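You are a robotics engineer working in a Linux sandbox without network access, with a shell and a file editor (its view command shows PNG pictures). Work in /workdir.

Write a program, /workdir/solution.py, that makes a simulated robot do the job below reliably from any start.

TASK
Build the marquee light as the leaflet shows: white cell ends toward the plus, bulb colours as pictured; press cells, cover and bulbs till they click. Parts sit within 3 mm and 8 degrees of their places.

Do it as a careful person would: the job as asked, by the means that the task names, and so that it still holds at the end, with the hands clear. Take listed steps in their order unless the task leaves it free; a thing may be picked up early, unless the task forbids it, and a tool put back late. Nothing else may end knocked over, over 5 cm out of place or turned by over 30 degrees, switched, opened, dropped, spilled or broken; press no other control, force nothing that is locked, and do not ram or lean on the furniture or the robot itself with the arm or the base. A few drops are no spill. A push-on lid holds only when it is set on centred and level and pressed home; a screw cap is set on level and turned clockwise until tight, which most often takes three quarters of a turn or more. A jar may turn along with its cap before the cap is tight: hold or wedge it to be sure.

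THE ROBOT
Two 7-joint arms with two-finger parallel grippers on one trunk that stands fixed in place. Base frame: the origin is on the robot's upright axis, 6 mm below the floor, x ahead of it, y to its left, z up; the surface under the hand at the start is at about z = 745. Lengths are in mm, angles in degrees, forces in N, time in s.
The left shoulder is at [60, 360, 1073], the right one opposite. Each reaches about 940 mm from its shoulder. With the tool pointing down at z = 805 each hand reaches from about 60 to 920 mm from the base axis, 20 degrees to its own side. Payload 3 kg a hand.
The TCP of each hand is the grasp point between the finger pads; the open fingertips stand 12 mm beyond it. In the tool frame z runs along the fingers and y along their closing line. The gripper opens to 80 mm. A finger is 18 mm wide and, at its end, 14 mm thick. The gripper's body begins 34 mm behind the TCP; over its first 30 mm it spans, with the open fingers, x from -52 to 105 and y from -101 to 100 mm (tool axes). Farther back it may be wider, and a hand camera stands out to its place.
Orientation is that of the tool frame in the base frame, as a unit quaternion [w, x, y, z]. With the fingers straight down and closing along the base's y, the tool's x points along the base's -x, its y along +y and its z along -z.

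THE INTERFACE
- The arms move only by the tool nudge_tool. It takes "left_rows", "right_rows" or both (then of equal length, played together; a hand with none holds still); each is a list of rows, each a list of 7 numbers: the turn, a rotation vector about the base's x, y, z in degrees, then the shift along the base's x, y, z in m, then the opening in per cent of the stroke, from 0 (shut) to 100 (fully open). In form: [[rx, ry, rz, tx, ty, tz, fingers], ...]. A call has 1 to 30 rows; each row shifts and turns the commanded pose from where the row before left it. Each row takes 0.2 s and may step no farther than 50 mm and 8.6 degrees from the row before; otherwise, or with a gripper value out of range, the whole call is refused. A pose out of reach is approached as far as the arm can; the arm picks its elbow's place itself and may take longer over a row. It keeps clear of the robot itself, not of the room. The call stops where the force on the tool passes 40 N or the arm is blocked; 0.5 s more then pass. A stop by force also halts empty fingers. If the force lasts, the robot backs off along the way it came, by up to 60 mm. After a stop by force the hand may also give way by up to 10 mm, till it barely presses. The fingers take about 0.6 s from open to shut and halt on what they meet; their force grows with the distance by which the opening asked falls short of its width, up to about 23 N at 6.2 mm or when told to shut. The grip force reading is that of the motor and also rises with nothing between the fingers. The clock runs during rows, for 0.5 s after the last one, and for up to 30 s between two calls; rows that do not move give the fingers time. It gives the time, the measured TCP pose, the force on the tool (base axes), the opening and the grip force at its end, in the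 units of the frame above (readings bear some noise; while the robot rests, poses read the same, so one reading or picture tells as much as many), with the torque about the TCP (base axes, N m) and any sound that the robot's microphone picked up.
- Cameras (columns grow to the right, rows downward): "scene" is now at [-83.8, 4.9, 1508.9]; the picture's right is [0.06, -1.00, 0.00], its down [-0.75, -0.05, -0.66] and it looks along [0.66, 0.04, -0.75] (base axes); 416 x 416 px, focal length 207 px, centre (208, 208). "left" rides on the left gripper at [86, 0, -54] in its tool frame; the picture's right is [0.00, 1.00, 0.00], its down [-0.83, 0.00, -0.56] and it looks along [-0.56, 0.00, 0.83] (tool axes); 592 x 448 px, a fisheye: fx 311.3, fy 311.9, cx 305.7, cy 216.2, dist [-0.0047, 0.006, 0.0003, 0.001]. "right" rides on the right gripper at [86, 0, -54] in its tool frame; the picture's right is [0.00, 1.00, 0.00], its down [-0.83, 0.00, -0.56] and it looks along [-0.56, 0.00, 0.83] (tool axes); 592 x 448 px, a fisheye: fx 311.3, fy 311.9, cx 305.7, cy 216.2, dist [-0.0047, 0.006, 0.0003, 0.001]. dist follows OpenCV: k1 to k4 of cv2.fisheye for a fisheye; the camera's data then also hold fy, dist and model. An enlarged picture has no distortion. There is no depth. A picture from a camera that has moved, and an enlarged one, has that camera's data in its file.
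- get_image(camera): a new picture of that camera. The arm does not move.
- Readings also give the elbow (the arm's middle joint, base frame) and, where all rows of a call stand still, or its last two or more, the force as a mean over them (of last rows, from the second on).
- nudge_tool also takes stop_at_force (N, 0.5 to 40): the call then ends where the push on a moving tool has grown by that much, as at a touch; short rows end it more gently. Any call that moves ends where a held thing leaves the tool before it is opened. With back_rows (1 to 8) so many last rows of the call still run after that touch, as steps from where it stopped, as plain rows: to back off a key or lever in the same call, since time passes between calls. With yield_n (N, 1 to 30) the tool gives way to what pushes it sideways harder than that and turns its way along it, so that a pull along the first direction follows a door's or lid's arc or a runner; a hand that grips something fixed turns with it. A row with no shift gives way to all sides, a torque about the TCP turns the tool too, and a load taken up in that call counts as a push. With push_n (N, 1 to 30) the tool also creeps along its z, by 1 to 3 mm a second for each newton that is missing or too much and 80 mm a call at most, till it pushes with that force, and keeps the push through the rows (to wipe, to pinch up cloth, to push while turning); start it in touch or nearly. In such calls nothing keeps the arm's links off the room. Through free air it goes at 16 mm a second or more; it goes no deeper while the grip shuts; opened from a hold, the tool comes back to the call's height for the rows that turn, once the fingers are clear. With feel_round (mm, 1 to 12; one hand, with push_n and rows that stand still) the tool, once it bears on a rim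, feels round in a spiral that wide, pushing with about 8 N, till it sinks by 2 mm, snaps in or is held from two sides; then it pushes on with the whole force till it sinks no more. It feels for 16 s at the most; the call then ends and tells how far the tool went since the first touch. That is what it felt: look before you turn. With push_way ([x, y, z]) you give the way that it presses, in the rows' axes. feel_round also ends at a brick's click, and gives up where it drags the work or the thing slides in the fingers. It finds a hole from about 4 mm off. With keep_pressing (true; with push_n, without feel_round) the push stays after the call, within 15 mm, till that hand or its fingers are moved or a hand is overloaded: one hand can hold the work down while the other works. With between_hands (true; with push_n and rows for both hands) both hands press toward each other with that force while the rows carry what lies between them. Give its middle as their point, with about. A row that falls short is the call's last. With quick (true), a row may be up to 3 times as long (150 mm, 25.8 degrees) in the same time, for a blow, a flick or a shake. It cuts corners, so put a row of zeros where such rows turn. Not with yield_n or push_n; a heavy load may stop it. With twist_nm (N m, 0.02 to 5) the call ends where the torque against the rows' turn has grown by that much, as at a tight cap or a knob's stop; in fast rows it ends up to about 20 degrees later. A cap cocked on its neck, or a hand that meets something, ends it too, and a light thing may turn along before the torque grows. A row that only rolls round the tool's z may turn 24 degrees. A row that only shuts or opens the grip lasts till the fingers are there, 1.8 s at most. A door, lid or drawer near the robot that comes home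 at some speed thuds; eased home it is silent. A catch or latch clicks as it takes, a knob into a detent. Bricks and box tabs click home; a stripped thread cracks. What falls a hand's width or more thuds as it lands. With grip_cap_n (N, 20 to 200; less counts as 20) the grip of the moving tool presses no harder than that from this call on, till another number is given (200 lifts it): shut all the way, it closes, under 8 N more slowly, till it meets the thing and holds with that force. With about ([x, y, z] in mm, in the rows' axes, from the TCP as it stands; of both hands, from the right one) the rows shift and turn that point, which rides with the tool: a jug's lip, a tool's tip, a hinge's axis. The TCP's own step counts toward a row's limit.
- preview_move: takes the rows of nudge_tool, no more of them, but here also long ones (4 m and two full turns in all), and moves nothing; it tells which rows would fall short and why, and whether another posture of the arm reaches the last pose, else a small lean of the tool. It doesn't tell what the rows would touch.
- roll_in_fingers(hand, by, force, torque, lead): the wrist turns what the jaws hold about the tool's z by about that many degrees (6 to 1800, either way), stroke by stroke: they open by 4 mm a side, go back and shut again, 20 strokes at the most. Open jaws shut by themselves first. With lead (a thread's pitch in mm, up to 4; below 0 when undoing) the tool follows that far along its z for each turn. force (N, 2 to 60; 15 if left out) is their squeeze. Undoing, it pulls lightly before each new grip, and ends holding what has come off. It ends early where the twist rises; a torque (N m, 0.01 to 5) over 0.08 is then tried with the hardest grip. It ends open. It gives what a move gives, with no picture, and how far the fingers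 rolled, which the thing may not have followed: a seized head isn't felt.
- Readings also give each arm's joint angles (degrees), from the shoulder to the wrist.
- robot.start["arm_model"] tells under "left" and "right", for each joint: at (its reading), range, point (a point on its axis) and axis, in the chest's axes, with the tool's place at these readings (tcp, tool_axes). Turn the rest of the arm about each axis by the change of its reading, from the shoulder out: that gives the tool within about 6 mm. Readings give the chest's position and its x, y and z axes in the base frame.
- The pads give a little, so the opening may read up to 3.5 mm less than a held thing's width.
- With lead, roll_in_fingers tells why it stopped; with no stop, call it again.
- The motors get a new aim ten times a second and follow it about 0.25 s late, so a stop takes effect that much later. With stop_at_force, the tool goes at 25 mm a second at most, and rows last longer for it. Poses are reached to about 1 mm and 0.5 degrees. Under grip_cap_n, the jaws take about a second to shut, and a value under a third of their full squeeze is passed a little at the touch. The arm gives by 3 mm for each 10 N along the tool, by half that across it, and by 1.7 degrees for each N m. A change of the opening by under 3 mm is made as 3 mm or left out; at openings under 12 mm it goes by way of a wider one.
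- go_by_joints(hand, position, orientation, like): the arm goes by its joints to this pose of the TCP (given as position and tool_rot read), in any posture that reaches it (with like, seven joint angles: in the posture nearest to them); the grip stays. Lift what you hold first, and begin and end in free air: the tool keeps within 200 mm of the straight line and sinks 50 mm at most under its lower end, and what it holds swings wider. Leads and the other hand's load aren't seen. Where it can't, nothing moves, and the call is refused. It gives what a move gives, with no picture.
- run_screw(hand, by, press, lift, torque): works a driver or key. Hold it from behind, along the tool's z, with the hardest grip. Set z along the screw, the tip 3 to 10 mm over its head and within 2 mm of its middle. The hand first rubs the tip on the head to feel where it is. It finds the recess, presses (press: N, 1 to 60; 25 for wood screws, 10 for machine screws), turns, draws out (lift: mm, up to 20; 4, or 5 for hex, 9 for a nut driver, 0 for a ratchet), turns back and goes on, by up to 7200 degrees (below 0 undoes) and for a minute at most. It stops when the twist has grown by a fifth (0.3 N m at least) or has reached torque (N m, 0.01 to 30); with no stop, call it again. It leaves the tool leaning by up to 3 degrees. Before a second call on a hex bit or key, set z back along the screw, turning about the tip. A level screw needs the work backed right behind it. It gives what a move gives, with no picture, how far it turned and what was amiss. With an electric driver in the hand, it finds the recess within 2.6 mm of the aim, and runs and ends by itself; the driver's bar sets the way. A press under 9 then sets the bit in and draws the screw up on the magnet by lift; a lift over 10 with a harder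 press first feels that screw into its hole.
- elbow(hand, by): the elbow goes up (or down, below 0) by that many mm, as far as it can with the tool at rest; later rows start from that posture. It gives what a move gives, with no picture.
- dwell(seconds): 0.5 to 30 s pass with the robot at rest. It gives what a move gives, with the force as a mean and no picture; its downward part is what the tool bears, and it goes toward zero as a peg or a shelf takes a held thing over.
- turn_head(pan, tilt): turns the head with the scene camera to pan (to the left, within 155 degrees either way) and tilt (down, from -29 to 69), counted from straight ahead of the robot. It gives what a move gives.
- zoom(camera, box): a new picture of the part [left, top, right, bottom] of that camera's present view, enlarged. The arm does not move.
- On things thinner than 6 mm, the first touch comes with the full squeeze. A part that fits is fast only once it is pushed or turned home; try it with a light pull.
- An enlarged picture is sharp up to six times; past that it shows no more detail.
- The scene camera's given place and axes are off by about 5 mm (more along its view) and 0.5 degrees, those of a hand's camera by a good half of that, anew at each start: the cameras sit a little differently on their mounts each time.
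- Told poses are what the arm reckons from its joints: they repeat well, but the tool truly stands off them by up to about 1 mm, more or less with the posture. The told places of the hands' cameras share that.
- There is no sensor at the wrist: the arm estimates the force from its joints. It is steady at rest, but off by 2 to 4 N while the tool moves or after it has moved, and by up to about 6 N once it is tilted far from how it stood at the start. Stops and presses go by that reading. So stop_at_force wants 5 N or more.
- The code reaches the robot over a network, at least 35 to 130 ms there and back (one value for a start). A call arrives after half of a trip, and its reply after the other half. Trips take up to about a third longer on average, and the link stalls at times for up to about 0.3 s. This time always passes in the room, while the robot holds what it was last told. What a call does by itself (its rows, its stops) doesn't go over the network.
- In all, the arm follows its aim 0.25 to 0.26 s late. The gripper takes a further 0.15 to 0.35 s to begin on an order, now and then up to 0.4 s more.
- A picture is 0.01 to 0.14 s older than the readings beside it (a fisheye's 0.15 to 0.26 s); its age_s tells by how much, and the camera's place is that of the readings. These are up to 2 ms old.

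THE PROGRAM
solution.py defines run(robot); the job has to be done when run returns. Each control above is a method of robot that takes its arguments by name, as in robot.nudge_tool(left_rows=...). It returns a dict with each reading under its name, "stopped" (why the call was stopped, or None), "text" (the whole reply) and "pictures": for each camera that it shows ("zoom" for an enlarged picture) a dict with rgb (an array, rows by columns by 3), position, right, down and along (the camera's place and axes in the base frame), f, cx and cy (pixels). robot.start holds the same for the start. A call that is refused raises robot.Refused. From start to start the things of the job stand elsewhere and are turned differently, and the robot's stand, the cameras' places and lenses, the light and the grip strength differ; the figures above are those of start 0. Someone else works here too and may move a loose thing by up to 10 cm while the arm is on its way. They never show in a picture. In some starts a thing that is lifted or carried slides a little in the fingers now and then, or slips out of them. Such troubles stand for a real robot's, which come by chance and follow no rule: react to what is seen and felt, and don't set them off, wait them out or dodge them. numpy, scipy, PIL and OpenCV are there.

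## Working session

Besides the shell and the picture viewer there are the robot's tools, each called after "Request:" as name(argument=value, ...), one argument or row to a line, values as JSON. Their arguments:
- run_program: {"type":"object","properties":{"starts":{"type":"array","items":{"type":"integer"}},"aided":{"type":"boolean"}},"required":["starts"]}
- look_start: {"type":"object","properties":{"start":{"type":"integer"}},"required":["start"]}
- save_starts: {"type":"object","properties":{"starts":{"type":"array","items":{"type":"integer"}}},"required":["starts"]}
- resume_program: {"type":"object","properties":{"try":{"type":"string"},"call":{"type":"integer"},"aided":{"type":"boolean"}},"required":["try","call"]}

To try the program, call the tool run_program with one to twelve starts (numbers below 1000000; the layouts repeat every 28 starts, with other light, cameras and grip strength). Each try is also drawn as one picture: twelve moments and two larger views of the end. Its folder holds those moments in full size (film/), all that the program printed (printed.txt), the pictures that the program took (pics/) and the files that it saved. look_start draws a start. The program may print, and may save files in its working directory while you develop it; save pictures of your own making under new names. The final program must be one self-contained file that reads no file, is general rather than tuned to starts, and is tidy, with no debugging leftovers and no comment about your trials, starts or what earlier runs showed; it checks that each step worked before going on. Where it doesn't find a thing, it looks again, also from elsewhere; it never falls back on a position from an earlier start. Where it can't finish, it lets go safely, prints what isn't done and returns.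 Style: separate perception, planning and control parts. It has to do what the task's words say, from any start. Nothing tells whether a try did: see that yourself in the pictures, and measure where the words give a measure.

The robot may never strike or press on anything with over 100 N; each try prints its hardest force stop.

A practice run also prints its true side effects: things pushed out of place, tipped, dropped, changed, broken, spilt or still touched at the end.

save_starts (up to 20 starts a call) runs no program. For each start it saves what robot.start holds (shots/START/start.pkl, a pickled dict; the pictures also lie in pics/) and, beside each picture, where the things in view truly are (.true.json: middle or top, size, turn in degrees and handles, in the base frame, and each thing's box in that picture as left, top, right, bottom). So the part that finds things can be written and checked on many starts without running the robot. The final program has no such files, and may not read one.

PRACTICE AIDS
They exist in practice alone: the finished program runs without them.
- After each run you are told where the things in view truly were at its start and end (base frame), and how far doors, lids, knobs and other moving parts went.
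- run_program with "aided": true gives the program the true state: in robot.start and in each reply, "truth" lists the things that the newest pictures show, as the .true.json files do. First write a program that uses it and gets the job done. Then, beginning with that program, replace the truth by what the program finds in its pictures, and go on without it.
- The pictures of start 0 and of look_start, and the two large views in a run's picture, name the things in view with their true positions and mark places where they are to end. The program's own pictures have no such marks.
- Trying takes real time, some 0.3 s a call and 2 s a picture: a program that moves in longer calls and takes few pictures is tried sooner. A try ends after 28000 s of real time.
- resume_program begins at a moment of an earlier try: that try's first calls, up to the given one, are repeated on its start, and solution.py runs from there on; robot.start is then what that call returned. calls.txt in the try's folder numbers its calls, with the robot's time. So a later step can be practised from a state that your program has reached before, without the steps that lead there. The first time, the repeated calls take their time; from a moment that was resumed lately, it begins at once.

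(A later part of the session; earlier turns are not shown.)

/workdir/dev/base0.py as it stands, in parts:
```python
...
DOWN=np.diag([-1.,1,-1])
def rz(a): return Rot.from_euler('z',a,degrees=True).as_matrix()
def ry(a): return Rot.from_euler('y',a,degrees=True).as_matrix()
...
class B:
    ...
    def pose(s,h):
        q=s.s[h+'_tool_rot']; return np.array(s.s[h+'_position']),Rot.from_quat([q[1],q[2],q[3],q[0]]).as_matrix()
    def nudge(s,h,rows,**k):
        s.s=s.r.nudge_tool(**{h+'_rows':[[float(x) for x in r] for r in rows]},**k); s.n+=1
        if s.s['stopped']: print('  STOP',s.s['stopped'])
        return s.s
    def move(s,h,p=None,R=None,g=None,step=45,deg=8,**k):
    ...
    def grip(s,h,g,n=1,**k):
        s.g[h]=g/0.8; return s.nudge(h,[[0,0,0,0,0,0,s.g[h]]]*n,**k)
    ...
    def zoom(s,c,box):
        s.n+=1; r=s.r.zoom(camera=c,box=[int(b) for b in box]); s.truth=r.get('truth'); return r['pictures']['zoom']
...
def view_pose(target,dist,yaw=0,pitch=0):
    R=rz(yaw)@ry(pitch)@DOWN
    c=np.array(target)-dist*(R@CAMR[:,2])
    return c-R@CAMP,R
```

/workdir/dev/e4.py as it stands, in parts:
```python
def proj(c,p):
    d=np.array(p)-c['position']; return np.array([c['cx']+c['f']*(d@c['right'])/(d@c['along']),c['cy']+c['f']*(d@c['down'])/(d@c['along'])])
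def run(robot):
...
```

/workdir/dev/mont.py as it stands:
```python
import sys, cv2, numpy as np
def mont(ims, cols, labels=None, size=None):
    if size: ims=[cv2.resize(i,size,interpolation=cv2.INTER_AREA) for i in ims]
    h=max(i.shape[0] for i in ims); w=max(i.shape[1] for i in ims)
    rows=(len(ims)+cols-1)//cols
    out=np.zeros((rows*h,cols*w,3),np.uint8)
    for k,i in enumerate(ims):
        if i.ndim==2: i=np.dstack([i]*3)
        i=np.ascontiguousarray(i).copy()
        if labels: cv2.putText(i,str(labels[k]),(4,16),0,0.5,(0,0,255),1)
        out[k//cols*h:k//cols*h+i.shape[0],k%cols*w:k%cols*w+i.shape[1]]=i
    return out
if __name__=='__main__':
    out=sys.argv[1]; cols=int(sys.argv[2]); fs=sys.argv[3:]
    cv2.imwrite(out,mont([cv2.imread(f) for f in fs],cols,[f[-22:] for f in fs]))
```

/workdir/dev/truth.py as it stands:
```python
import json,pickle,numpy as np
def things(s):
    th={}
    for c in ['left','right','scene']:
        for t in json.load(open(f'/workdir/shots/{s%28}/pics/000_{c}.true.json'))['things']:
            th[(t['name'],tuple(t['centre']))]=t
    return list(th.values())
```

```bash
cd /workdir; ls runs/007_start2/pics/*.png; python3 dev/mont.py v/a.png 4 runs/007*/pics/009_zoom.png; python3 dev/mont.py v/b.png 4 runs/007*/pics/00[78]_zoom.png
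```

```text
runs/007_start2/pics/000_left.png
runs/007_start2/pics/000_right.png
runs/007_start2/pics/000_scene.png
runs/007_start2/pics/001_zoom.png
runs/007_start2/pics/002_zoom.png
runs/007_start2/pics/006_scene.png
runs/007_start2/pics/007_zoom.png
runs/007_start2/pics/008_zoom.png
runs/007_start2/pics/009_zoom.png
runs/007_start2/pics/010_zoom.png
```

```bash
cd /workdir; python3 dev/mont.py v/a.png 4 runs/007*/pics/009_zoom.png runs/007*/pics/010_zoom.png; python3 dev/mont.py v/b.png 4 runs/007*{t4,14,22,27}/pics/00[67]_*.png
```

```text
(no output)
```

View /workdir/v/a.png

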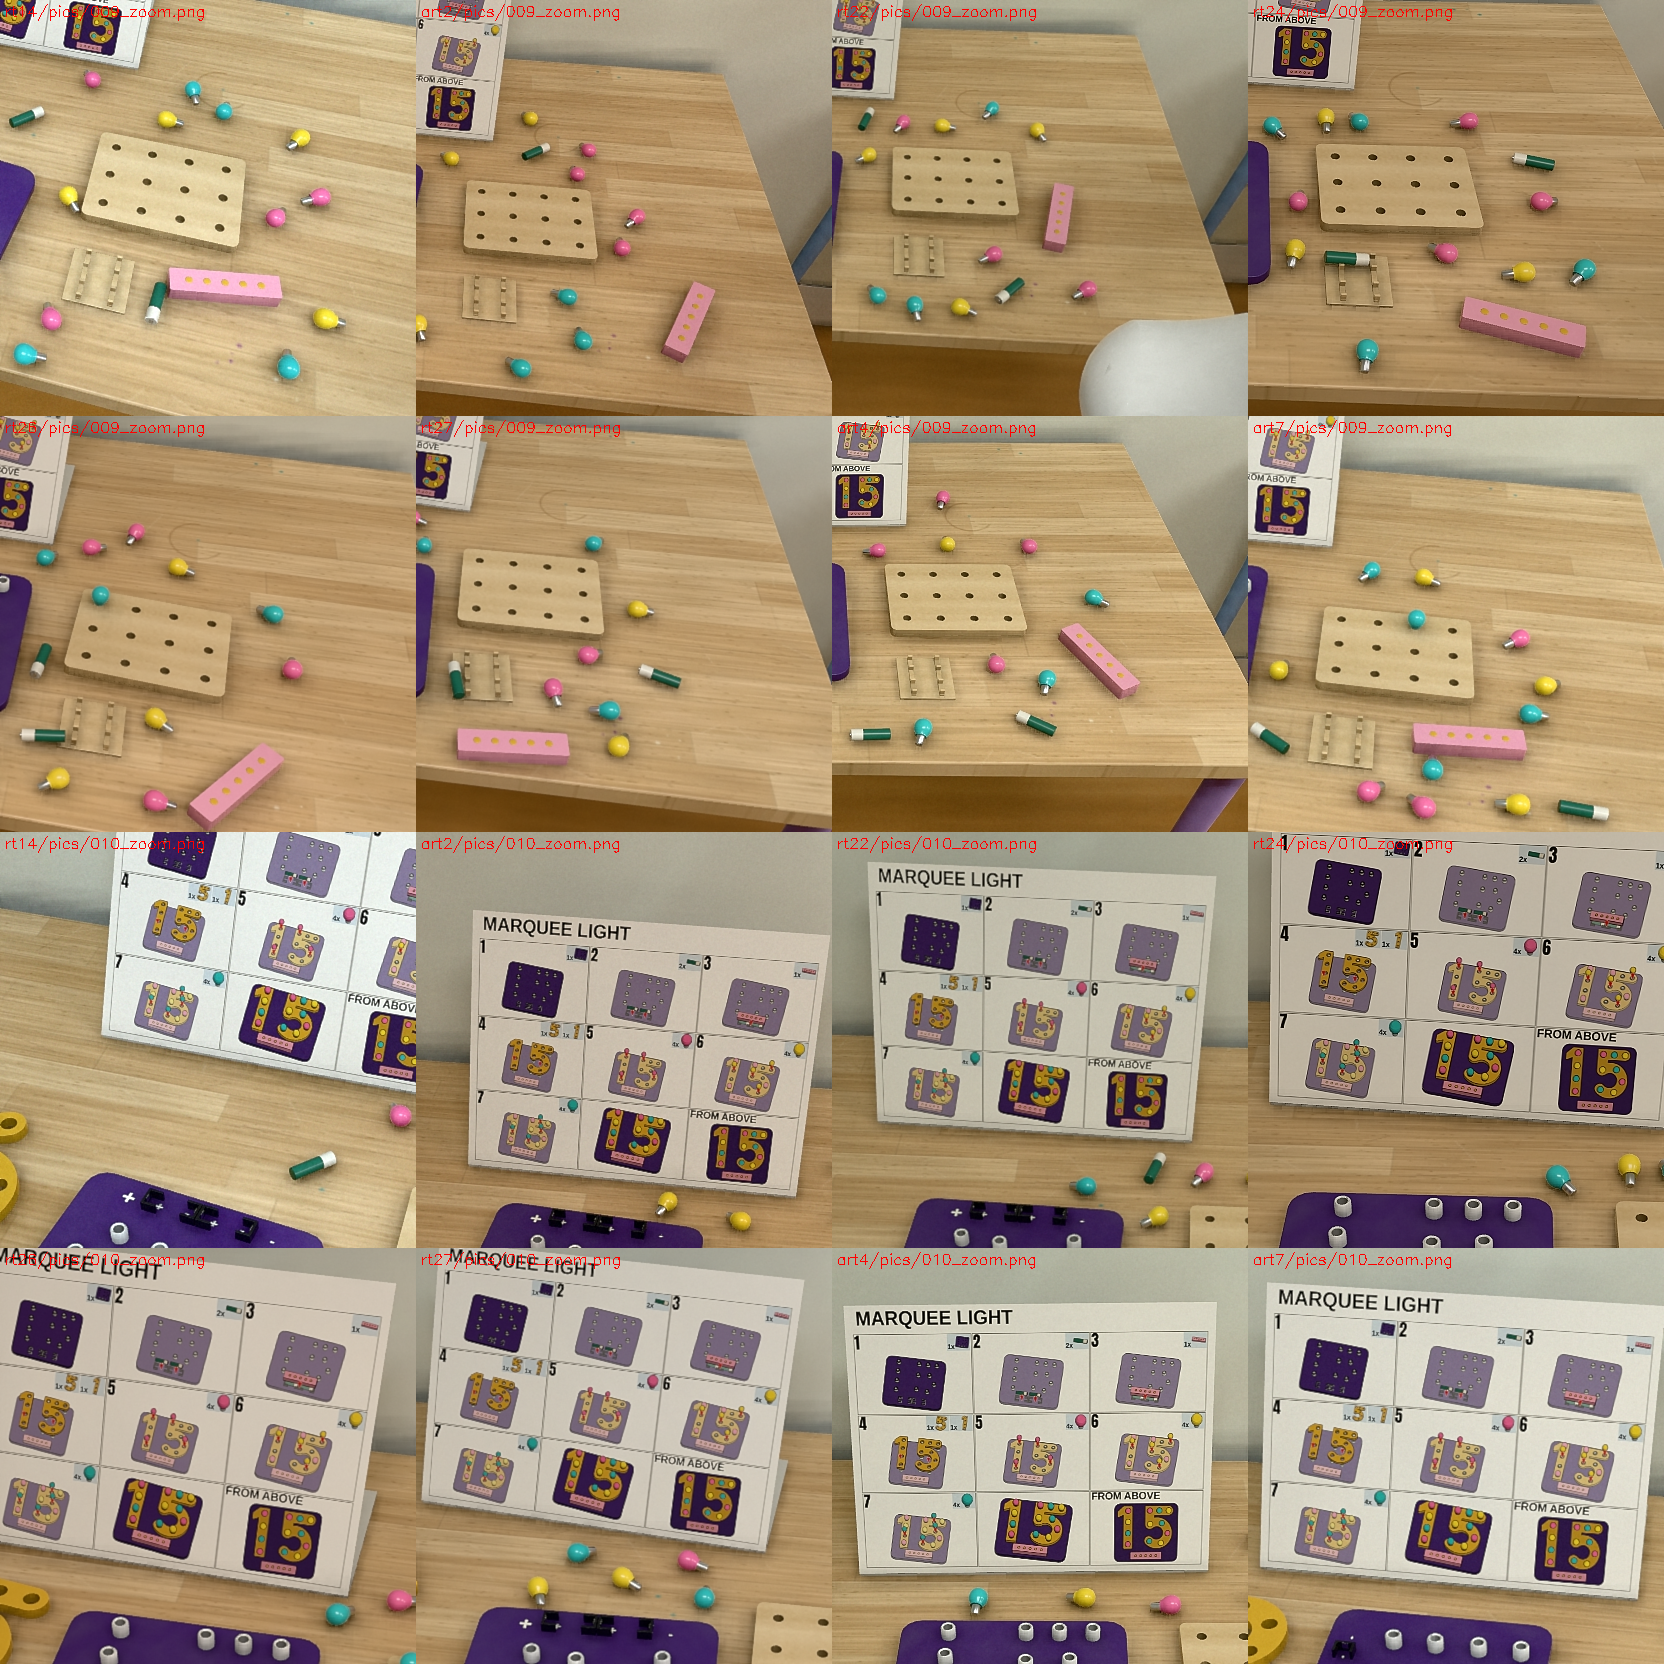

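View /workdir/v/b.png

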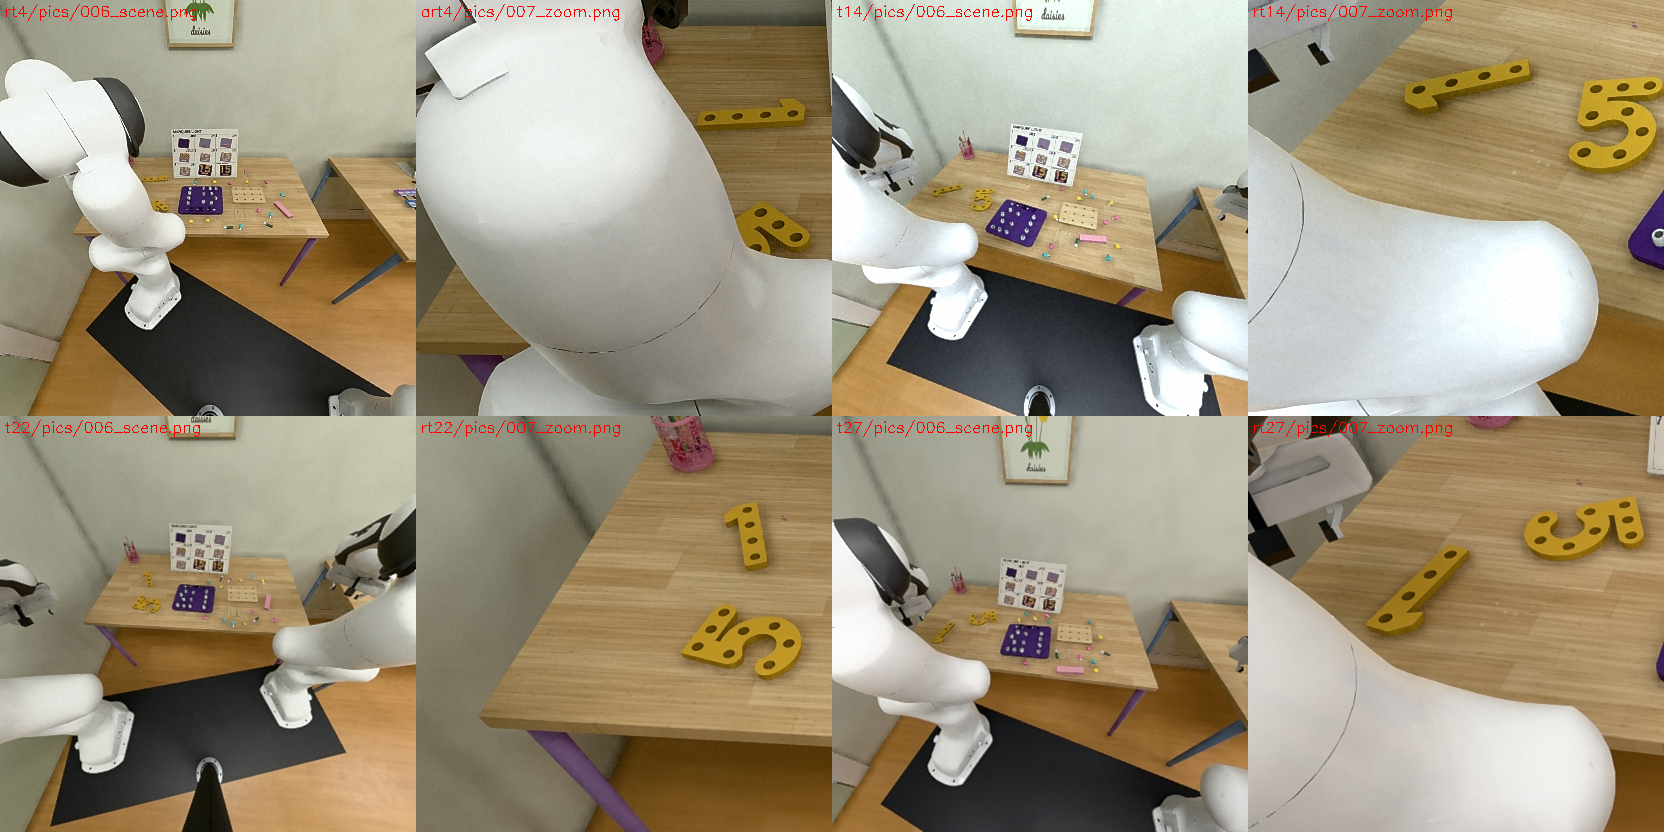

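```bash
cd /workdir; cat > dev/e5.py <<'E'
import pickle,sys
def run(robot):
    sys.stdout=open('log.txt','w')
    b=B(robot); h='left'; data=[]
    T={t['name']:t for t in b.s['truth']}
    b.move('right',[450,-500,1000],DOWN)
    p,R=b.pose(h); cur=[p,0.,0.]; 
    def go(p,yaw,pitch):
        p0,y0,t0=cur
        n=int(np.ceil(max(np.linalg.norm(p-p0)/40,np.hypot(yaw-y0,pitch-t0)/8,1)))
        hi=max(0,860-min(p0[2],p[2])) if n>2 else 0
        P=[(p0,y0,t0)]+[(p0+(p-p0)*s+[0,0,min(hi,45)],y0+(yaw-y0)*s,t0+(pitch-t0)*s) for s in np.linspace(0,1,n+1)]+[(p,yaw,pitch)]*2
        rows=[[*Rot.from_matrix(rz(b_[1])@ry(b_[2])@(rz(a[1])@ry(a[2])).T).as_rotvec(degrees=True),*((b_[0]-a[0])/1000),b.g[h]] for a,b_ in zip(P,P[1:])]
        for i in range(0,len(rows),30): b.nudge(h,rows[i:i+30])
        cur[:]=[p,yaw,pitch]; q,Q=b.pose(h)
        print('err',q-p,Rot.from_matrix(Q@(rz(yaw)@ry(pitch)@DOWN).T).as_rotvec(degrees=True),b.s['left_joint angles'],p,yaw,pitch)
    def shot(tag,t,d,yaw,pitch,box,dv=0):
        go(view_pose(t,d,yaw,pitch)[0],yaw,pitch)
        c=b.zoom(h,[306-box/2,216+dv-box/2,306+box/2,216+dv+box/2]); data.append(dict(tag=tag,pic=c,pose=b.pose(h),w=b.s['left_grip_width'],j=b.s['left_joint angles']))
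    bd=np.array(T['marquee board']['centre'])+[0,0,5]; RB=rz(T['marquee board']['yaw'])
    shot('all',bd,330,0,34,320)
    for g in (80,60,40,20):
        b.grip(h,g); b.grip(h,g); c=b.zoom(h,[136,215,476,445]); data.append(dict(tag='fing',pic=c,pose=b.pose(h),w=b.s['left_grip_width']))
    b.grip(h,80)
    k=0
    for yaw in (80,0,-90,-170):
        for pitch in ((0,34) if yaw!=-170 else (-15,10)):
            for off in ([(-50,30),(50,0)] if k%2 else [(50,50),(-20,-40)]):
                shot('board',bd+RB@[*off,0],210,yaw,pitch,260,-20)
            k+=1
    for off,yaw,pitch in (((-40,-92),-80,10),((40,-92),-80,34),((0,-92),0,34),((40,-92),15,0),((-40,-92),15,34),((-30,-92),60,0)):
        shot('clip',bd+RB@[*off,0],175,yaw,pitch,150)
    for n in ('five','one'):
        c=np.array(T['gold numeral '+n]['centre'])
        for yaw,pitch in ((30,34),(100,10),(-50,10)): shot(n,c,250,yaw,pitch,250,-10)
    c=np.array(T['light cell']['centre'])
    for yaw,pitch in ((-20,34),(60,0),(-100,0)): shot('cradle',c+[15,-25,0],190,yaw,pitch,180)
    for yaw,pitch in ((-100,10),(-20,34),(60,0)): shot('cover',[415,70,765],200,yaw,pitch,220)
    for yaw,pitch in ((60,5),(-20,30),(-100,0)): shot('rack',[670,110,765],270,yaw,pitch,260)
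    for yaw,pitch in ((-100,0),(-20,34),(60,0)): shot('bulb',[406,288,760],150,yaw,pitch,100)
    pickle.dump(data,open('data.pkl','wb')); sys.stdout.flush()
E
cat dev/base0.py dev/e5.py > solution.py
```

```text
(no output)
```

Request:
run_program(
  starts=[27],
  aided=true,
)

```text
start 27: the program ran to its end; ended at 136 s after 96 calls; force stops 0; side effects: none; picture: runs/008_start27/film.png
truly, at the start (base frame, mm): marquee board middle [552.0, 334.0, 765.0], turned 104.0 degrees; gold numeral one middle [444.0, 792.0, 756.0], turned 91.0 degrees; gold numeral five middle [625.0, 662.0, 756.0], turned -142.0 degrees; pink globe bulb middle [533.0, 40.0, 759.0], turned -150.0 degrees; yellow globe bulb middle [729.0, 358.0, 759.0], turned -66.0 degrees; teal globe bulb middle [823.0, 37.0, 759.0], turned -26.0 degrees; pink globe bulb middle [608.0, 9.0, 759.0], turned -80.0 degrees; yellow globe bulb middle [488.0, -44.0, 759.0], turned -52.0 degrees; teal globe bulb middle [528.0, -20.0, 759.0], turned 133.0 degrees; pink globe bulb middle [406.0, 288.0, 759.0], turned 77.0 degrees; yellow globe bulb middle [709.0, -41.0, 759.0], turned -69.0 degrees; teal globe bulb middle [735.0, 269.0, 759.0], turned 47.0 degrees; pink globe bulb middle [784.0, 299.0, 759.0], turned -54.0 degrees; yellow globe bulb middle [678.0, 441.0, 759.0], turned -148.0 degrees; teal globe bulb middle [757.0, 424.0, 759.0], turned -35.0 degrees; light cell middle [510.0, 156.0, 761.0], turned 24.0 degrees
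truly, at the end (base frame, mm): marquee board middle [552.0, 334.0, 765.0], turned 104.0 degrees; gold numeral one middle [444.0, 792.0, 756.0], turned 91.0 degrees; gold numeral five middle [625.0, 662.0, 756.0], turned -142.0 degrees; pink globe bulb middle [533.0, 40.0, 759.0], turned -150.0 degrees; yellow globe bulb middle [729.0, 358.0, 759.0], turned -66.0 degrees; teal globe bulb middle [823.0, 37.0, 759.0], turned -26.0 degrees; pink globe bulb middle [608.0, 9.0, 759.0], turned -80.0 degrees; yellow globe bulb middle [488.0, -44.0, 759.0], turned -52.0 degrees; teal globe bulb middle [528.0, -20.0, 759.0], turned 133.0 degrees; pink globe bulb middle [406.0, 288.0, 759.0], turned 77.0 degrees; yellow globe bulb middle [709.0, -41.0, 759.0], turned -69.0 degrees; teal globe bulb middle [735.0, 269.0, 759.0], turned 47.0 degrees; pink globe bulb middle [784.0, 299.0, 759.0], turned -54.0 degrees; yellow globe bulb middle [678.0, 441.0, 759.0], turned -148.0 degrees; teal globe bulb middle [757.0, 424.0, 759.0], turned -35.0 degrees; light cell middle [510.0, 156.0, 761.0], turned 24.0 degrees
```

```bash
cd /workdir; d=$(ls -d runs/* | tail -1); ls $d; cut -c1-150 $d/log.txt
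```

```text
calls.txt
data.pkl
film
film.png
log.txt
pics
printed.txt
solution.py
err [0.19 0.6  0.26] [-0.07  0.08 -0.22] [2.2, 22.4, 0.0, 95.3, 1.3, 96.3, 1.8] [ 591.31  334.   1007.14] 0 34
err [ 0.03 -0.03  0.54] [-0.16  0.01 -0.23] [4.2, -0.9, -1.3, 151.4, 0.4, 29.7, 82.3] [485.77 338.53 889.46] 80 0
err [0.07 0.31 0.14] [-0.15  0.18 -0.23] [6.7, 13.7, 0.5, 130.5, 0.2, 35.8, 86.8] [590.03 292.39 889.46] 80 0
err [-0.33 -0.38 -0.04] [ 0.05 -0.11 -0.07] [-10.7, 12.4, 6.9, 133.3, 41.5, 51.6, 44.7] [541.93 317.58 887.14] 80 34
err [-0.24  0.53 -0.24] [ 0.05 -0.11 -0.07] [-17.0, 15.6, 0.7, 127.5, 35.5, 58.8, 38.9] [546.84 421.87 887.14] 80 34
err [-0.31 -0.32 -0.36] [0.   0.11 0.  ] [-6.6, -4.8, 5.4, 156.4, 1.0, 28.5, -2.2] [459.01 370.42 889.46] 0 0
err [ 0.13 -0.37 -0.26] [0.   0.11 0.  ] [-3.6, 10.0, 7.5, 136.4, -2.3, 33.8, 5.7] [563.27 324.27 889.46] 0 0
err [-0.35  0.67 -0.04] [-0.03  0.19 -0.11] [-0.7, 29.5, 9.1, 103.8, 0.3, 81.0, 8.4] [574.95 278.23 887.14] 0 34
err [-0.66  0.39 -0.24] [0.   0.19 0.  ] [-6.4, 29.2, 4.9, 103.8, -3.3, 81.3, 0.0] [579.86 382.51 887.14] 0 34
err [-0.49  0.8  -0.56] [ 0.   -0.16 -0.  ] [-14.7, 0.1, 8.9, 150.3, -0.1, 29.5, -95.8] [491.39 402.8  889.46] -90 0
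err [-0.45  0.35 -0.56] [ 0.08 -0.08 -0.  ] [-10.4, 14.2, 10.5, 130.4, -4.5, 35.7, -86.5] [595.65 356.65 889.46] -90 0
err [ 0.31  0.33 -0.24] [-0.05 -0.1   0.05] [14.1, 15.4, 9.5, 128.3, -39.9, 59.0, -38.4] [534.99 238.27 887.14] -90 34
err [-0.3   0.54 -0.24] [-0.05 -0.1   0.05] [7.3, 11.4, 3.7, 134.7, -45.7, 51.4, -44.2] [539.9  342.56 887.14] -90 34
err [0.46 0.38 0.59] [-0.07  0.11  0.08] [-17.5, 15.9, 14.5, 127.3, -2.5, 52.3, -171.1] [552.64 381.22 877.01] -170 -15
err [0.7  0.33 0.59] [-0.06 -0.01  0.07] [-12.1, 31.2, 15.2, 103.3, -5.3, 61.4, -164.7] [656.9  335.07 877.01] -170 -15
err [0.34 0.04 0.93] [-0.3   0.06 -0.  ] [-8.0, 6.0, 16.5, 144.9, -13.2, 20.2, -149.7] [545.96 280.16 893.27] -170 10
err [0.62 0.55 0.23] [-0.3   0.06 -0.  ] [-16.6, 5.8, 13.1, 145.6, -6.5, 19.0, -167.8] [550.88 384.45 893.27] -170 10
err [ 0.49 -0.53 -0.17] [ 0.19 -0.13  0.01] [6.7, 26.1, -0.5, 115.3, -14.5, 42.2, -62.6] [651.51 314.23 861.37] -80 10
err [ 0.74  0.17 -0.24] [-0.16 -0.02  0.01] [16.7, 30.2, -9.1, 111.6, -34.0, 55.4, -47.8] [638.56 355.53 852.14] -80 34
err [ 0.68 -0.06 -0.04] [-0.11  0.3   0.03] [7.3, 51.5, -10.4, 71.2, 7.3, 92.3, -3.7] [681.42 356.26 852.14] 0 34
err [ 0.63  0.5  -0.05] [ 0.01 -0.11  0.06] [12.2, 21.5, -15.2, 125.0, 9.8, 34.4, 5.0] [619.37 391.8  860.55] 15 0
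err [ 1.07  0.46 -0.44] [ 0.19 -0.1  -0.28] [6.1, 52.1, -9.0, 70.1, 14.3, 91.9, 9.5] [689.73 327.84 852.14] 15 34
err [1.8  0.21 0.55] [-0.27  0.24  0.  ] [26.3, 25.9, -22.2, 119.1, 16.0, 37.9, 53.4] [642.2  316.19 860.55] 60 0
err [ 0.58 -7.87  0.06] [ 0.57 -0.85  0.46] [-24.1, 72.5, -16.0, 24.0, 15.2, 117.4, -0.2] [659.42 681.87 913.14] 30 34
err [-0.79 -7.11  0.08] [ 0.57 -0.32  0.7 ] [-0.5, 28.9, -29.7, 105.9, 28.7, 54.6, 55.2] [629.79 634.81 915.72] 100 10
err [-0.85 -8.35  0.48] [-0.71 -0.33  0.69] [-17.0, 26.1, -12.1, 106.7, -4.9, 50.0, -74.0] [607.25 683.15 915.72] -50 10
err [-0.72 -9.07 -0.14] [ 0.43 -0.62  0.61] [-24.2, 44.8, -27.7, 78.7, 8.5, 92.4, -21.5] [478.42 811.87 913.14] 30 34
err [-1.29 -8.51  0.68] [0.79 0.1  0.58] [-9.9, 20.0, -38.9, 120.5, 25.4, 52.2, 35.7] [448.79 764.81 915.72] 100 10
err [-1.25 -9.35  1.28] [-0.75 -0.44  0.79] [-25.5, 17.5, -23.8, 122.4, -3.4, 40.6, -94.8] [426.25 813.15 915.72] -50 10
err [ -0.95 -10.5    0.66] [-0.19 -0.88  1.  ] [23.8, 37.7, 2.1, 93.9, 2.4, 81.5, 5.8] [562.65 117.3  858.14] -20 34
err [ -1.05 -10.32   0.76] [ 0.46 -0.79  0.67] [40.9, 15.4, -10.8, 133.6, 4.1, 30.9, 87.7] [514.45 112.72 863.94] 60 0
err [-1.26 -8.88  0.66] [-0.53  0.45  0.99] [11.0, 14.9, 13.3, 134.4, -5.2, 31.2, -70.7] [528.66 151.78 863.94] -100 0
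err [-1.52 -8.72  0.35] [-0.54  0.19  0.97] [24.1, 7.2, 16.7, 141.3, -16.5, 38.2, -44.7] [416.22  76.92 879.15] -100 10
err [-1.4  -9.01  0.76] [-0.18 -0.63  0.89] [28.3, 26.6, 7.6, 111.0, 6.0, 74.9, 13.8] [452.6   56.31 872.14] -20 34
err [-0.43 -9.24  0.9 ] [ 0.4  -0.69  0.77] [42.7, 6.8, 0.8, 143.6, -1.7, 29.4, 105.6] [401.63  46.84 876.2 ] 60 0
err [-1.19 -9.05  1.55] [ 0.44 -0.75  0.75] [28.8, 26.6, -2.4, 101.4, 6.7, 52.0, 83.2] [644.39  65.65 939.15] 60 5
err [-2.14 -8.7   1.22] [ 0.09 -0.87  0.86] [19.9, 64.6, 7.6, 32.6, -4.6, 112.1, 5.4] [695.54 100.7  944.48] -20 30
err [-1.3  -8.69  1.38] [-0.77  0.56  0.67] [-1.9, 27.7, 21.3, 102.8, -11.3, 52.0, -75.0] [681.5  175.19 934.02] -100 0
err [-2.15 -8.88  1.2 ] [-0.76  0.55  0.76] [-9.2, 0.9, 22.6, 164.1, 1.7, 15.5, -87.5] [405.75 286.58 829.9 ] -100 0
err [-1.46 -9.12  0.76] [-0.13 -0.52  1.  ] [-15.7, 22.9, 29.8, 132.5, -14.9, 62.4, 7.6] [443.86 274.22 817.14] -20 34
err [-1.42 -8.55  1.1 ] [ 0.46 -0.79  1.02] [-27.9, 1.2, 39.7, 164.5, -5.6, 14.0, 78.3] [406.72 289.25 829.9 ] 60 0
```

```bash
cd /workdir; cp runs/008_start27/data.pkl dev/data27.pkl; python3 - <<'E'
import sys,pickle; sys.path.insert(0,'dev')
from mont import *
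D=pickle.load(open('dev/data27.pkl','rb'))
print([(i,d['tag']) for i,d in enumerate(D)])
idx=[0,21,22,24,27,31,33,34,43]
cv2.imwrite('v/a.png',mont([D[i]['pic']['rgb'][...,::-1] for i in idx],3,idx))
E
```

```text
[(0, 'all'), (1, 'fing'), (2, 'fing'), (3, 'fing'), (4, 'fing'), (5, 'board'), (6, 'board'), (7, 'board'), (8, 'board'), (9, 'board'), (10, 'board'), (11, 'board'), (12, 'board'), (13, 'board'), (14, 'board'), (15, 'board'), (16, 'board'), (17, 'board'), (18, 'board'), (19, 'board'), (20, 'board'), (21, 'clip'), (22, 'clip'), (23, 'clip'), (24, 'clip'), (25, 'clip'), (26, 'clip'), (27, 'five'), (28, 'five'), (29, 'five'), (30, 'one'), (31, 'one'), (32, 'one'), (33, 'cradle'), (34, 'cradle'), (35, 'cradle'), (36, 'cover'), (37, 'cover'), (38, 'cover'), (39, 'rack'), (40, 'rack'), (41, 'rack'), (42, 'bulb'), (43, 'bulb'), (44, 'bulb')]
```

View /workdir/v/a.png

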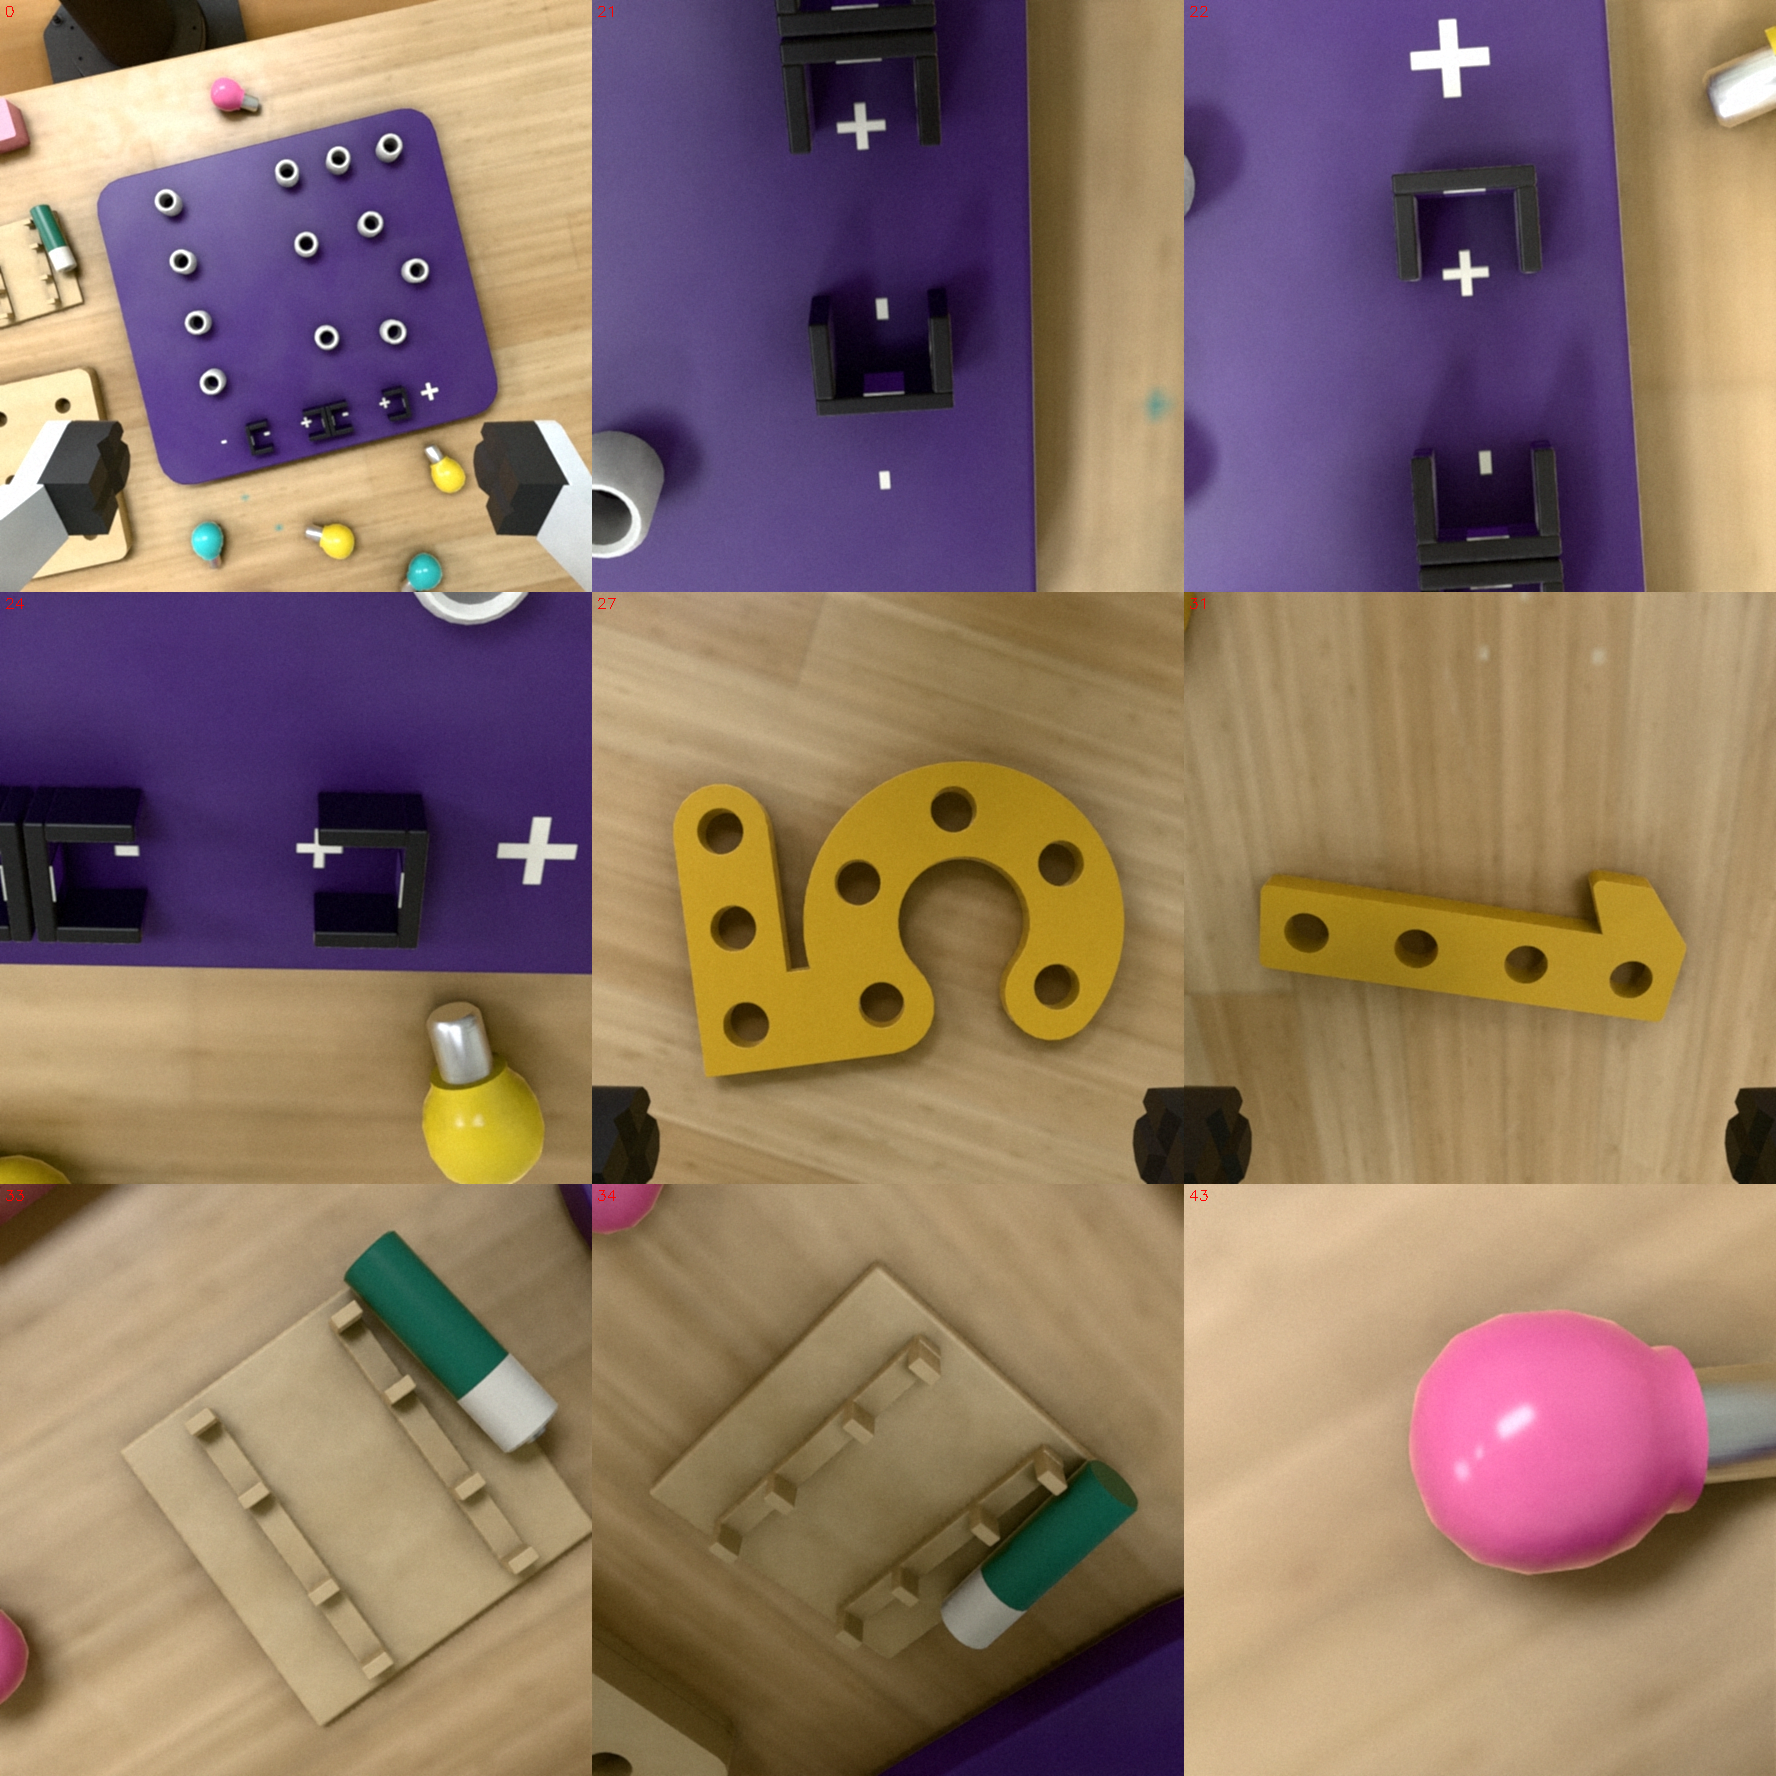

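```bash
cd /workdir/dev; cat > col.py <<'E'
import pickle,cv2,numpy as np
from truth import *
from scipy.spatial.transform import Rotation as Rot
np.set_printoptions(precision=2,suppress=True,linewidth=160)
def proj(c,P):
    d=(np.atleast_2d(P)-c['position'])@np.array([c['right'],c['down'],c['along']]).T
    if 'dist' in c:
        r=np.hypot(d[:,0],d[:,1]); th=np.arctan2(r,d[:,2]); k=c['dist']
        td=th*(1+k[0]*th**2+k[1]*th**4+k[2]*th**6+k[3]*th**8)
        return np.c_[c['cx']+c['f']*td*d[:,0]/r,c['cy']+c['fy']*td*d[:,1]/r]
    return np.c_[c['cx']+c['f']*d[:,0]/d[:,2],c['cy']+c['f']*d[:,1]/d[:,2]]
if __name__=='__main__':
  S={}
  for s in range(28):
    d=pickle.load(open(f'../shots/{s}/start.pkl','rb'))
    for cam in('left','right'):
        c=d['pictures'][cam]; im=c['rgb'].astype(float)+8; ab=np.dstack([np.log(im[...,0]/im[...,1]),np.log(im[...,2]/im[...,1]),im.max(2)-8])
        for t in things(s):
            P=np.array(t['centre']); n=t['name'].split()[0]; r=3
            if n=='gold' and 'one' in t['name']: continue
            u,v=proj(c,P)[0].astype(int)
            if not(60<u<530 and 30<v<280): continue
            if n in('gold','marquee'): r=25
            w=ab[v-r:v+r+1,u-r:u+r+1].reshape(-1,3)
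            if n=='gold': w=w[w[:,1]<-1.0]
            S.setdefault(n,[]).append(np.median(w,0))
            if r==3: S.setdefault('wood',[]).append(np.median(ab[v-25:v+25,u-25:u+25].reshape(-1,3),0))
        S.setdefault('hand',[]).append(np.median(ab[436:446,100:500].reshape(-1,3),0))
  for n,v in S.items(): print(n,len(v),*np.percentile(v,[1,10,50,90,99],axis=0).T)
E
python3 col.py
cat > ba.py <<'E'
import pickle,cv2,numpy as np
from scipy.spatial.transform import Rotation as Rot
from scipy.optimize import least_squares
from scipy.ndimage import map_coordinates
np.set_printoptions(precision=2,suppress=True,linewidth=160)
D=pickle.load(open('data27.pkl','rb'))
def rz(a): return Rot.from_euler('z',a,degrees=True).as_matrix()
def rv(w): return Rot.from_rotvec(w,degrees=True).as_matrix()
def cam(d,he=np.zeros(6),own=np.zeros(6)):
    c=d['pic']; A=np.array([c['right'],c['down'],c['along']]).T; R=d['pose'][1]
    return c['position']+R@he[:3]+own[:3], rv(own[3:])@R@rv(he[3:])@R.T@A, c['f'],c['cx']-.5,c['cy']-.5
def proj(C,P):
    d=(P-C[0])@C[1]; return np.c_[C[3]+C[2]*d[:,0]/d[:,2],C[4]+C[2]*d[:,1]/d[:,2]]
def back(C,uv,z):
    uv=np.atleast_2d(uv); r=np.c_[(uv[:,0]-C[3])/C[2],(uv[:,1]-C[4])/C[2],np.ones(len(uv))]@C[1].T
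    return C[0]+r*((z-C[0][2])/r[:,2])[:,None]
def edges(ch,uv,n,rng):
    s=np.arange(-rng,rng+.01,.25); pts=uv[:,None]+s[None,:,None]*n[:,None]
    pr=map_coordinates(ch,[pts[...,1],pts[...,0]],order=3,mode='nearest'); g=pr[:,:-4]-pr[:,4:]; k=g.argmax(1)
    return s[k+2],g.max(1),(k>0)&(k<g.shape[1]-1)
if __name__=='__main__':
    px=[(168,202),(182,262),(197,323),(212,382),(287,173),(339,160),(390,146),(306,244),(371,224),(416,271),(393,332),(327,338)]
    B0=np.array([552,334,750.]); sock=((back(cam(D[0]),np.array(px,float),780)-B0)@rz(104))[:,:2]
    V=[0]+list(range(5,21)); nv=len(V)
    x=np.r_[np.zeros(6),0,0,0,104,sock.ravel(),7.5,5.2,126,114,16,np.zeros(6*nv)]
    def model(x,kind,i,a,z):
        S=x[10:34].reshape(12,2); ro,ri,hx,hy,th=x[34:39]; n=np.c_[np.cos(a),np.sin(a),0*a]
        if kind<2: P=np.c_[S[i],z]+n*(ro,ri)[kind]; n=n*(1,-1)[kind]
        else: P=n*[hx,hy,0]+np.c_[-n[:,1]*i,n[:,0]*i,z*th]
        return P@rz(x[9]).T+B0+x[6:9],n@rz(x[9]).T
    for it,rng in enumerate((10,6,3,2,2)):
        obs=[]
        for k,vi in enumerate(V):
            d=D[vi]; C=cam(d,x[:6],x[39+6*k:45+6*k]); im=d['pic']['rgb'].astype(float); cb=(C[0]-B0-x[6:9])@rz(x[9])
            for kind in range(3):
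                if kind<2:
                    i,a=[q.ravel() for q in np.meshgrid(np.arange(12),np.arange(24)*np.pi/12)]
                    w=cb-np.c_[x[10:34].reshape(12,2)[i],30+0*a]; fac=(w[:,0]*np.cos(a)+w[:,1]*np.sin(a))
                    z=np.where((fac>7.5)&(kind==0),x[38],30.)
                    keep=np.ones(len(a),bool) if kind==0 else fac>5
                    if kind==1 and it<2: continue
                    i,a,z=i[keep],a[keep],z[keep]; ch=im[...,1]
                else:
                    i,a=[q.ravel() for q in np.meshgrid(np.linspace(-90,90,40),np.arange(4)*np.pi/2)]
                    z=((cb[0]*np.cos(a)+cb[1]*np.sin(a))<np.abs(126*np.cos(a))+np.abs(114*np.sin(a)))*1.; ch=im[...,2]-im[...,1]-.5*im[...,0]
                    i,a,z=i[z>0],a[z>0],z[z>0]
                    if not len(i): continue
                P,N=model(x,kind,i,a,z); uv=proj(C,P); t=proj(C,P+.1*np.cross([0,0,1],N))-uv; n=np.c_[t[:,1],-t[:,0]]; n/=np.linalg.norm(n,axis=1)[:,None]
                n*=np.sign(((proj(C,P+.1*N)-uv)*n).sum(1))[:,None]
                s,g,ok=edges(ch,uv,n,rng); ok&=(g>15)&(uv.min(1)>8)&(uv.max(1)<584)&~((uv[:,1]>C[4]+.24*C[2])&(abs(uv[:,0]-C[3])>.3*C[2]))
                obs.append((k,kind,i[ok],a[ok],z[ok],(uv+s[:,None]*n)[ok],n[ok]))
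        def res(x):
            Cs=[cam(D[vi],x[:6],x[39+6*k:45+6*k]) for k,vi in enumerate(V)]
            r=[((proj(Cs[k],model(x,kind,i,a,z)[0])-uv)*n).sum(1)/1.5 for k,kind,i,a,z,uv,n in obs]
            r=np.concatenate(r); sc=rng/8; r=np.sign(r)*sc*np.sqrt(np.log1p((r/sc)**2))
            return np.r_[r,(x[39:].reshape(-1,6)/[.4,.4,.4,.06,.06,.06]).ravel(),(x[34:39]-[7.5,5.2,126,114,16])/[1,1,.1,.1,1]]
        o=least_squares(res,x,max_nfev=8); x=o.x; print(it,len(o.fun),o.fun[:-6*nv-5].std()*1.5,x[:10],x[34:39])
    print(x[10:34].reshape(12,2).tolist().__repr__()[:0],x[10:34].reshape(12,2)); print(x[39:].reshape(-1,6).std(0))
    pickle.dump(x,open('ba.pkl','wb'))
E
time python3 ba.py
```

```text
marquee 34 [0.32 0.41 0.49 0.55 0.6 ] [0.7  0.76 0.83 0.92 0.99] [ 70.32  78.3   94.   107.5  114.  ]
gold 22 [0.14 0.21 0.25 0.27 0.31] [-1.4  -1.38 -1.34 -1.2  -1.16] [134.84 147.5  168.   197.6  209.11]
pink 100 [0.21 0.57 0.71 0.81 0.86] [-0.08  0.17  0.3   0.36  0.38] [120.99 165.9  197.   236.   252.01]
wood 339 [0.05 0.14 0.18 0.23 0.25] [-0.44 -0.39 -0.34 -0.28 -0.23] [129.38 145.   166.   196.   221.  ]
yellow 108 [0.03 0.09 0.14 0.17 0.25] [-1.61 -1.49 -1.26 -0.88 -0.54] [129.   156.8  199.5  235.   246.93]
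teal 96 [-1.35 -1.26 -1.03 -0.71 -0.17] [-0.28 -0.09 -0.05 -0.01  0.01] [ 95.75 119.5  153.5  183.5  205.2 ]
hand 56 [-0.05  0.01  0.06  0.1   0.12] [-0.17 -0.15 -0.11 -0.06 -0.04] [114.3  121.5  139.   162.   198.75]
light 35 [-1.11 -1.02 -0.81 -0.46 -0.26] [-0.43 -0.32 -0.25 -0.19 -0.15] [ 65.68  77.4  102.   116.2  125.92]
0 3762 0.9568447814919252 [ -0.2   -1.31  -4.24   0.15   0.34  -0.04  -0.2    0.08  -0.86 103.86] [  7.61   5.2  126.05 114.04  15.71]
1 4477 0.5019565457288947 [ -0.18  -1.83  -4.29   0.05   0.33  -0.08  -0.14   0.12  -0.83 103.89] [  7.84   5.2  126.04 114.05  15.7 ]
2 6104 0.3426032342240024 [ -0.18  -1.85  -4.1    0.05   0.32  -0.09  -0.12   0.13  -1.03 103.9 ] [  7.88   5.14 126.   114.04  15.81]
3 6100 0.27814507501737845 [ -0.2   -1.87  -4.04   0.05   0.32  -0.11  -0.13   0.14  -1.09 103.9 ] [  7.91   5.13 125.98 114.02  15.86]
4 6095 0.27424267471249736 [ -0.19  -1.86  -4.03   0.05   0.31  -0.11  -0.13   0.14  -1.1  103.9 ] [  7.91   5.13 125.98 114.02  15.86]
 [[-72.19  86.17]
 [-72.21  43.08]
 [-72.19  -1.06]
 [-72.19 -44.12]
 [ 14.03  86.18]
 [ 51.11  86.16]
 [ 88.2   86.17]
 [ 15.01  34.02]
 [ 62.33  37.01]
 [ 85.17  -2.58]
 [ 59.61 -40.46]
 [ 13.21 -33.08]]
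[0.13 0.14 0.14 0.01 0.01 0.02]
real	0m23.307s
user	0m31.709s
sys	0m0.184s
```

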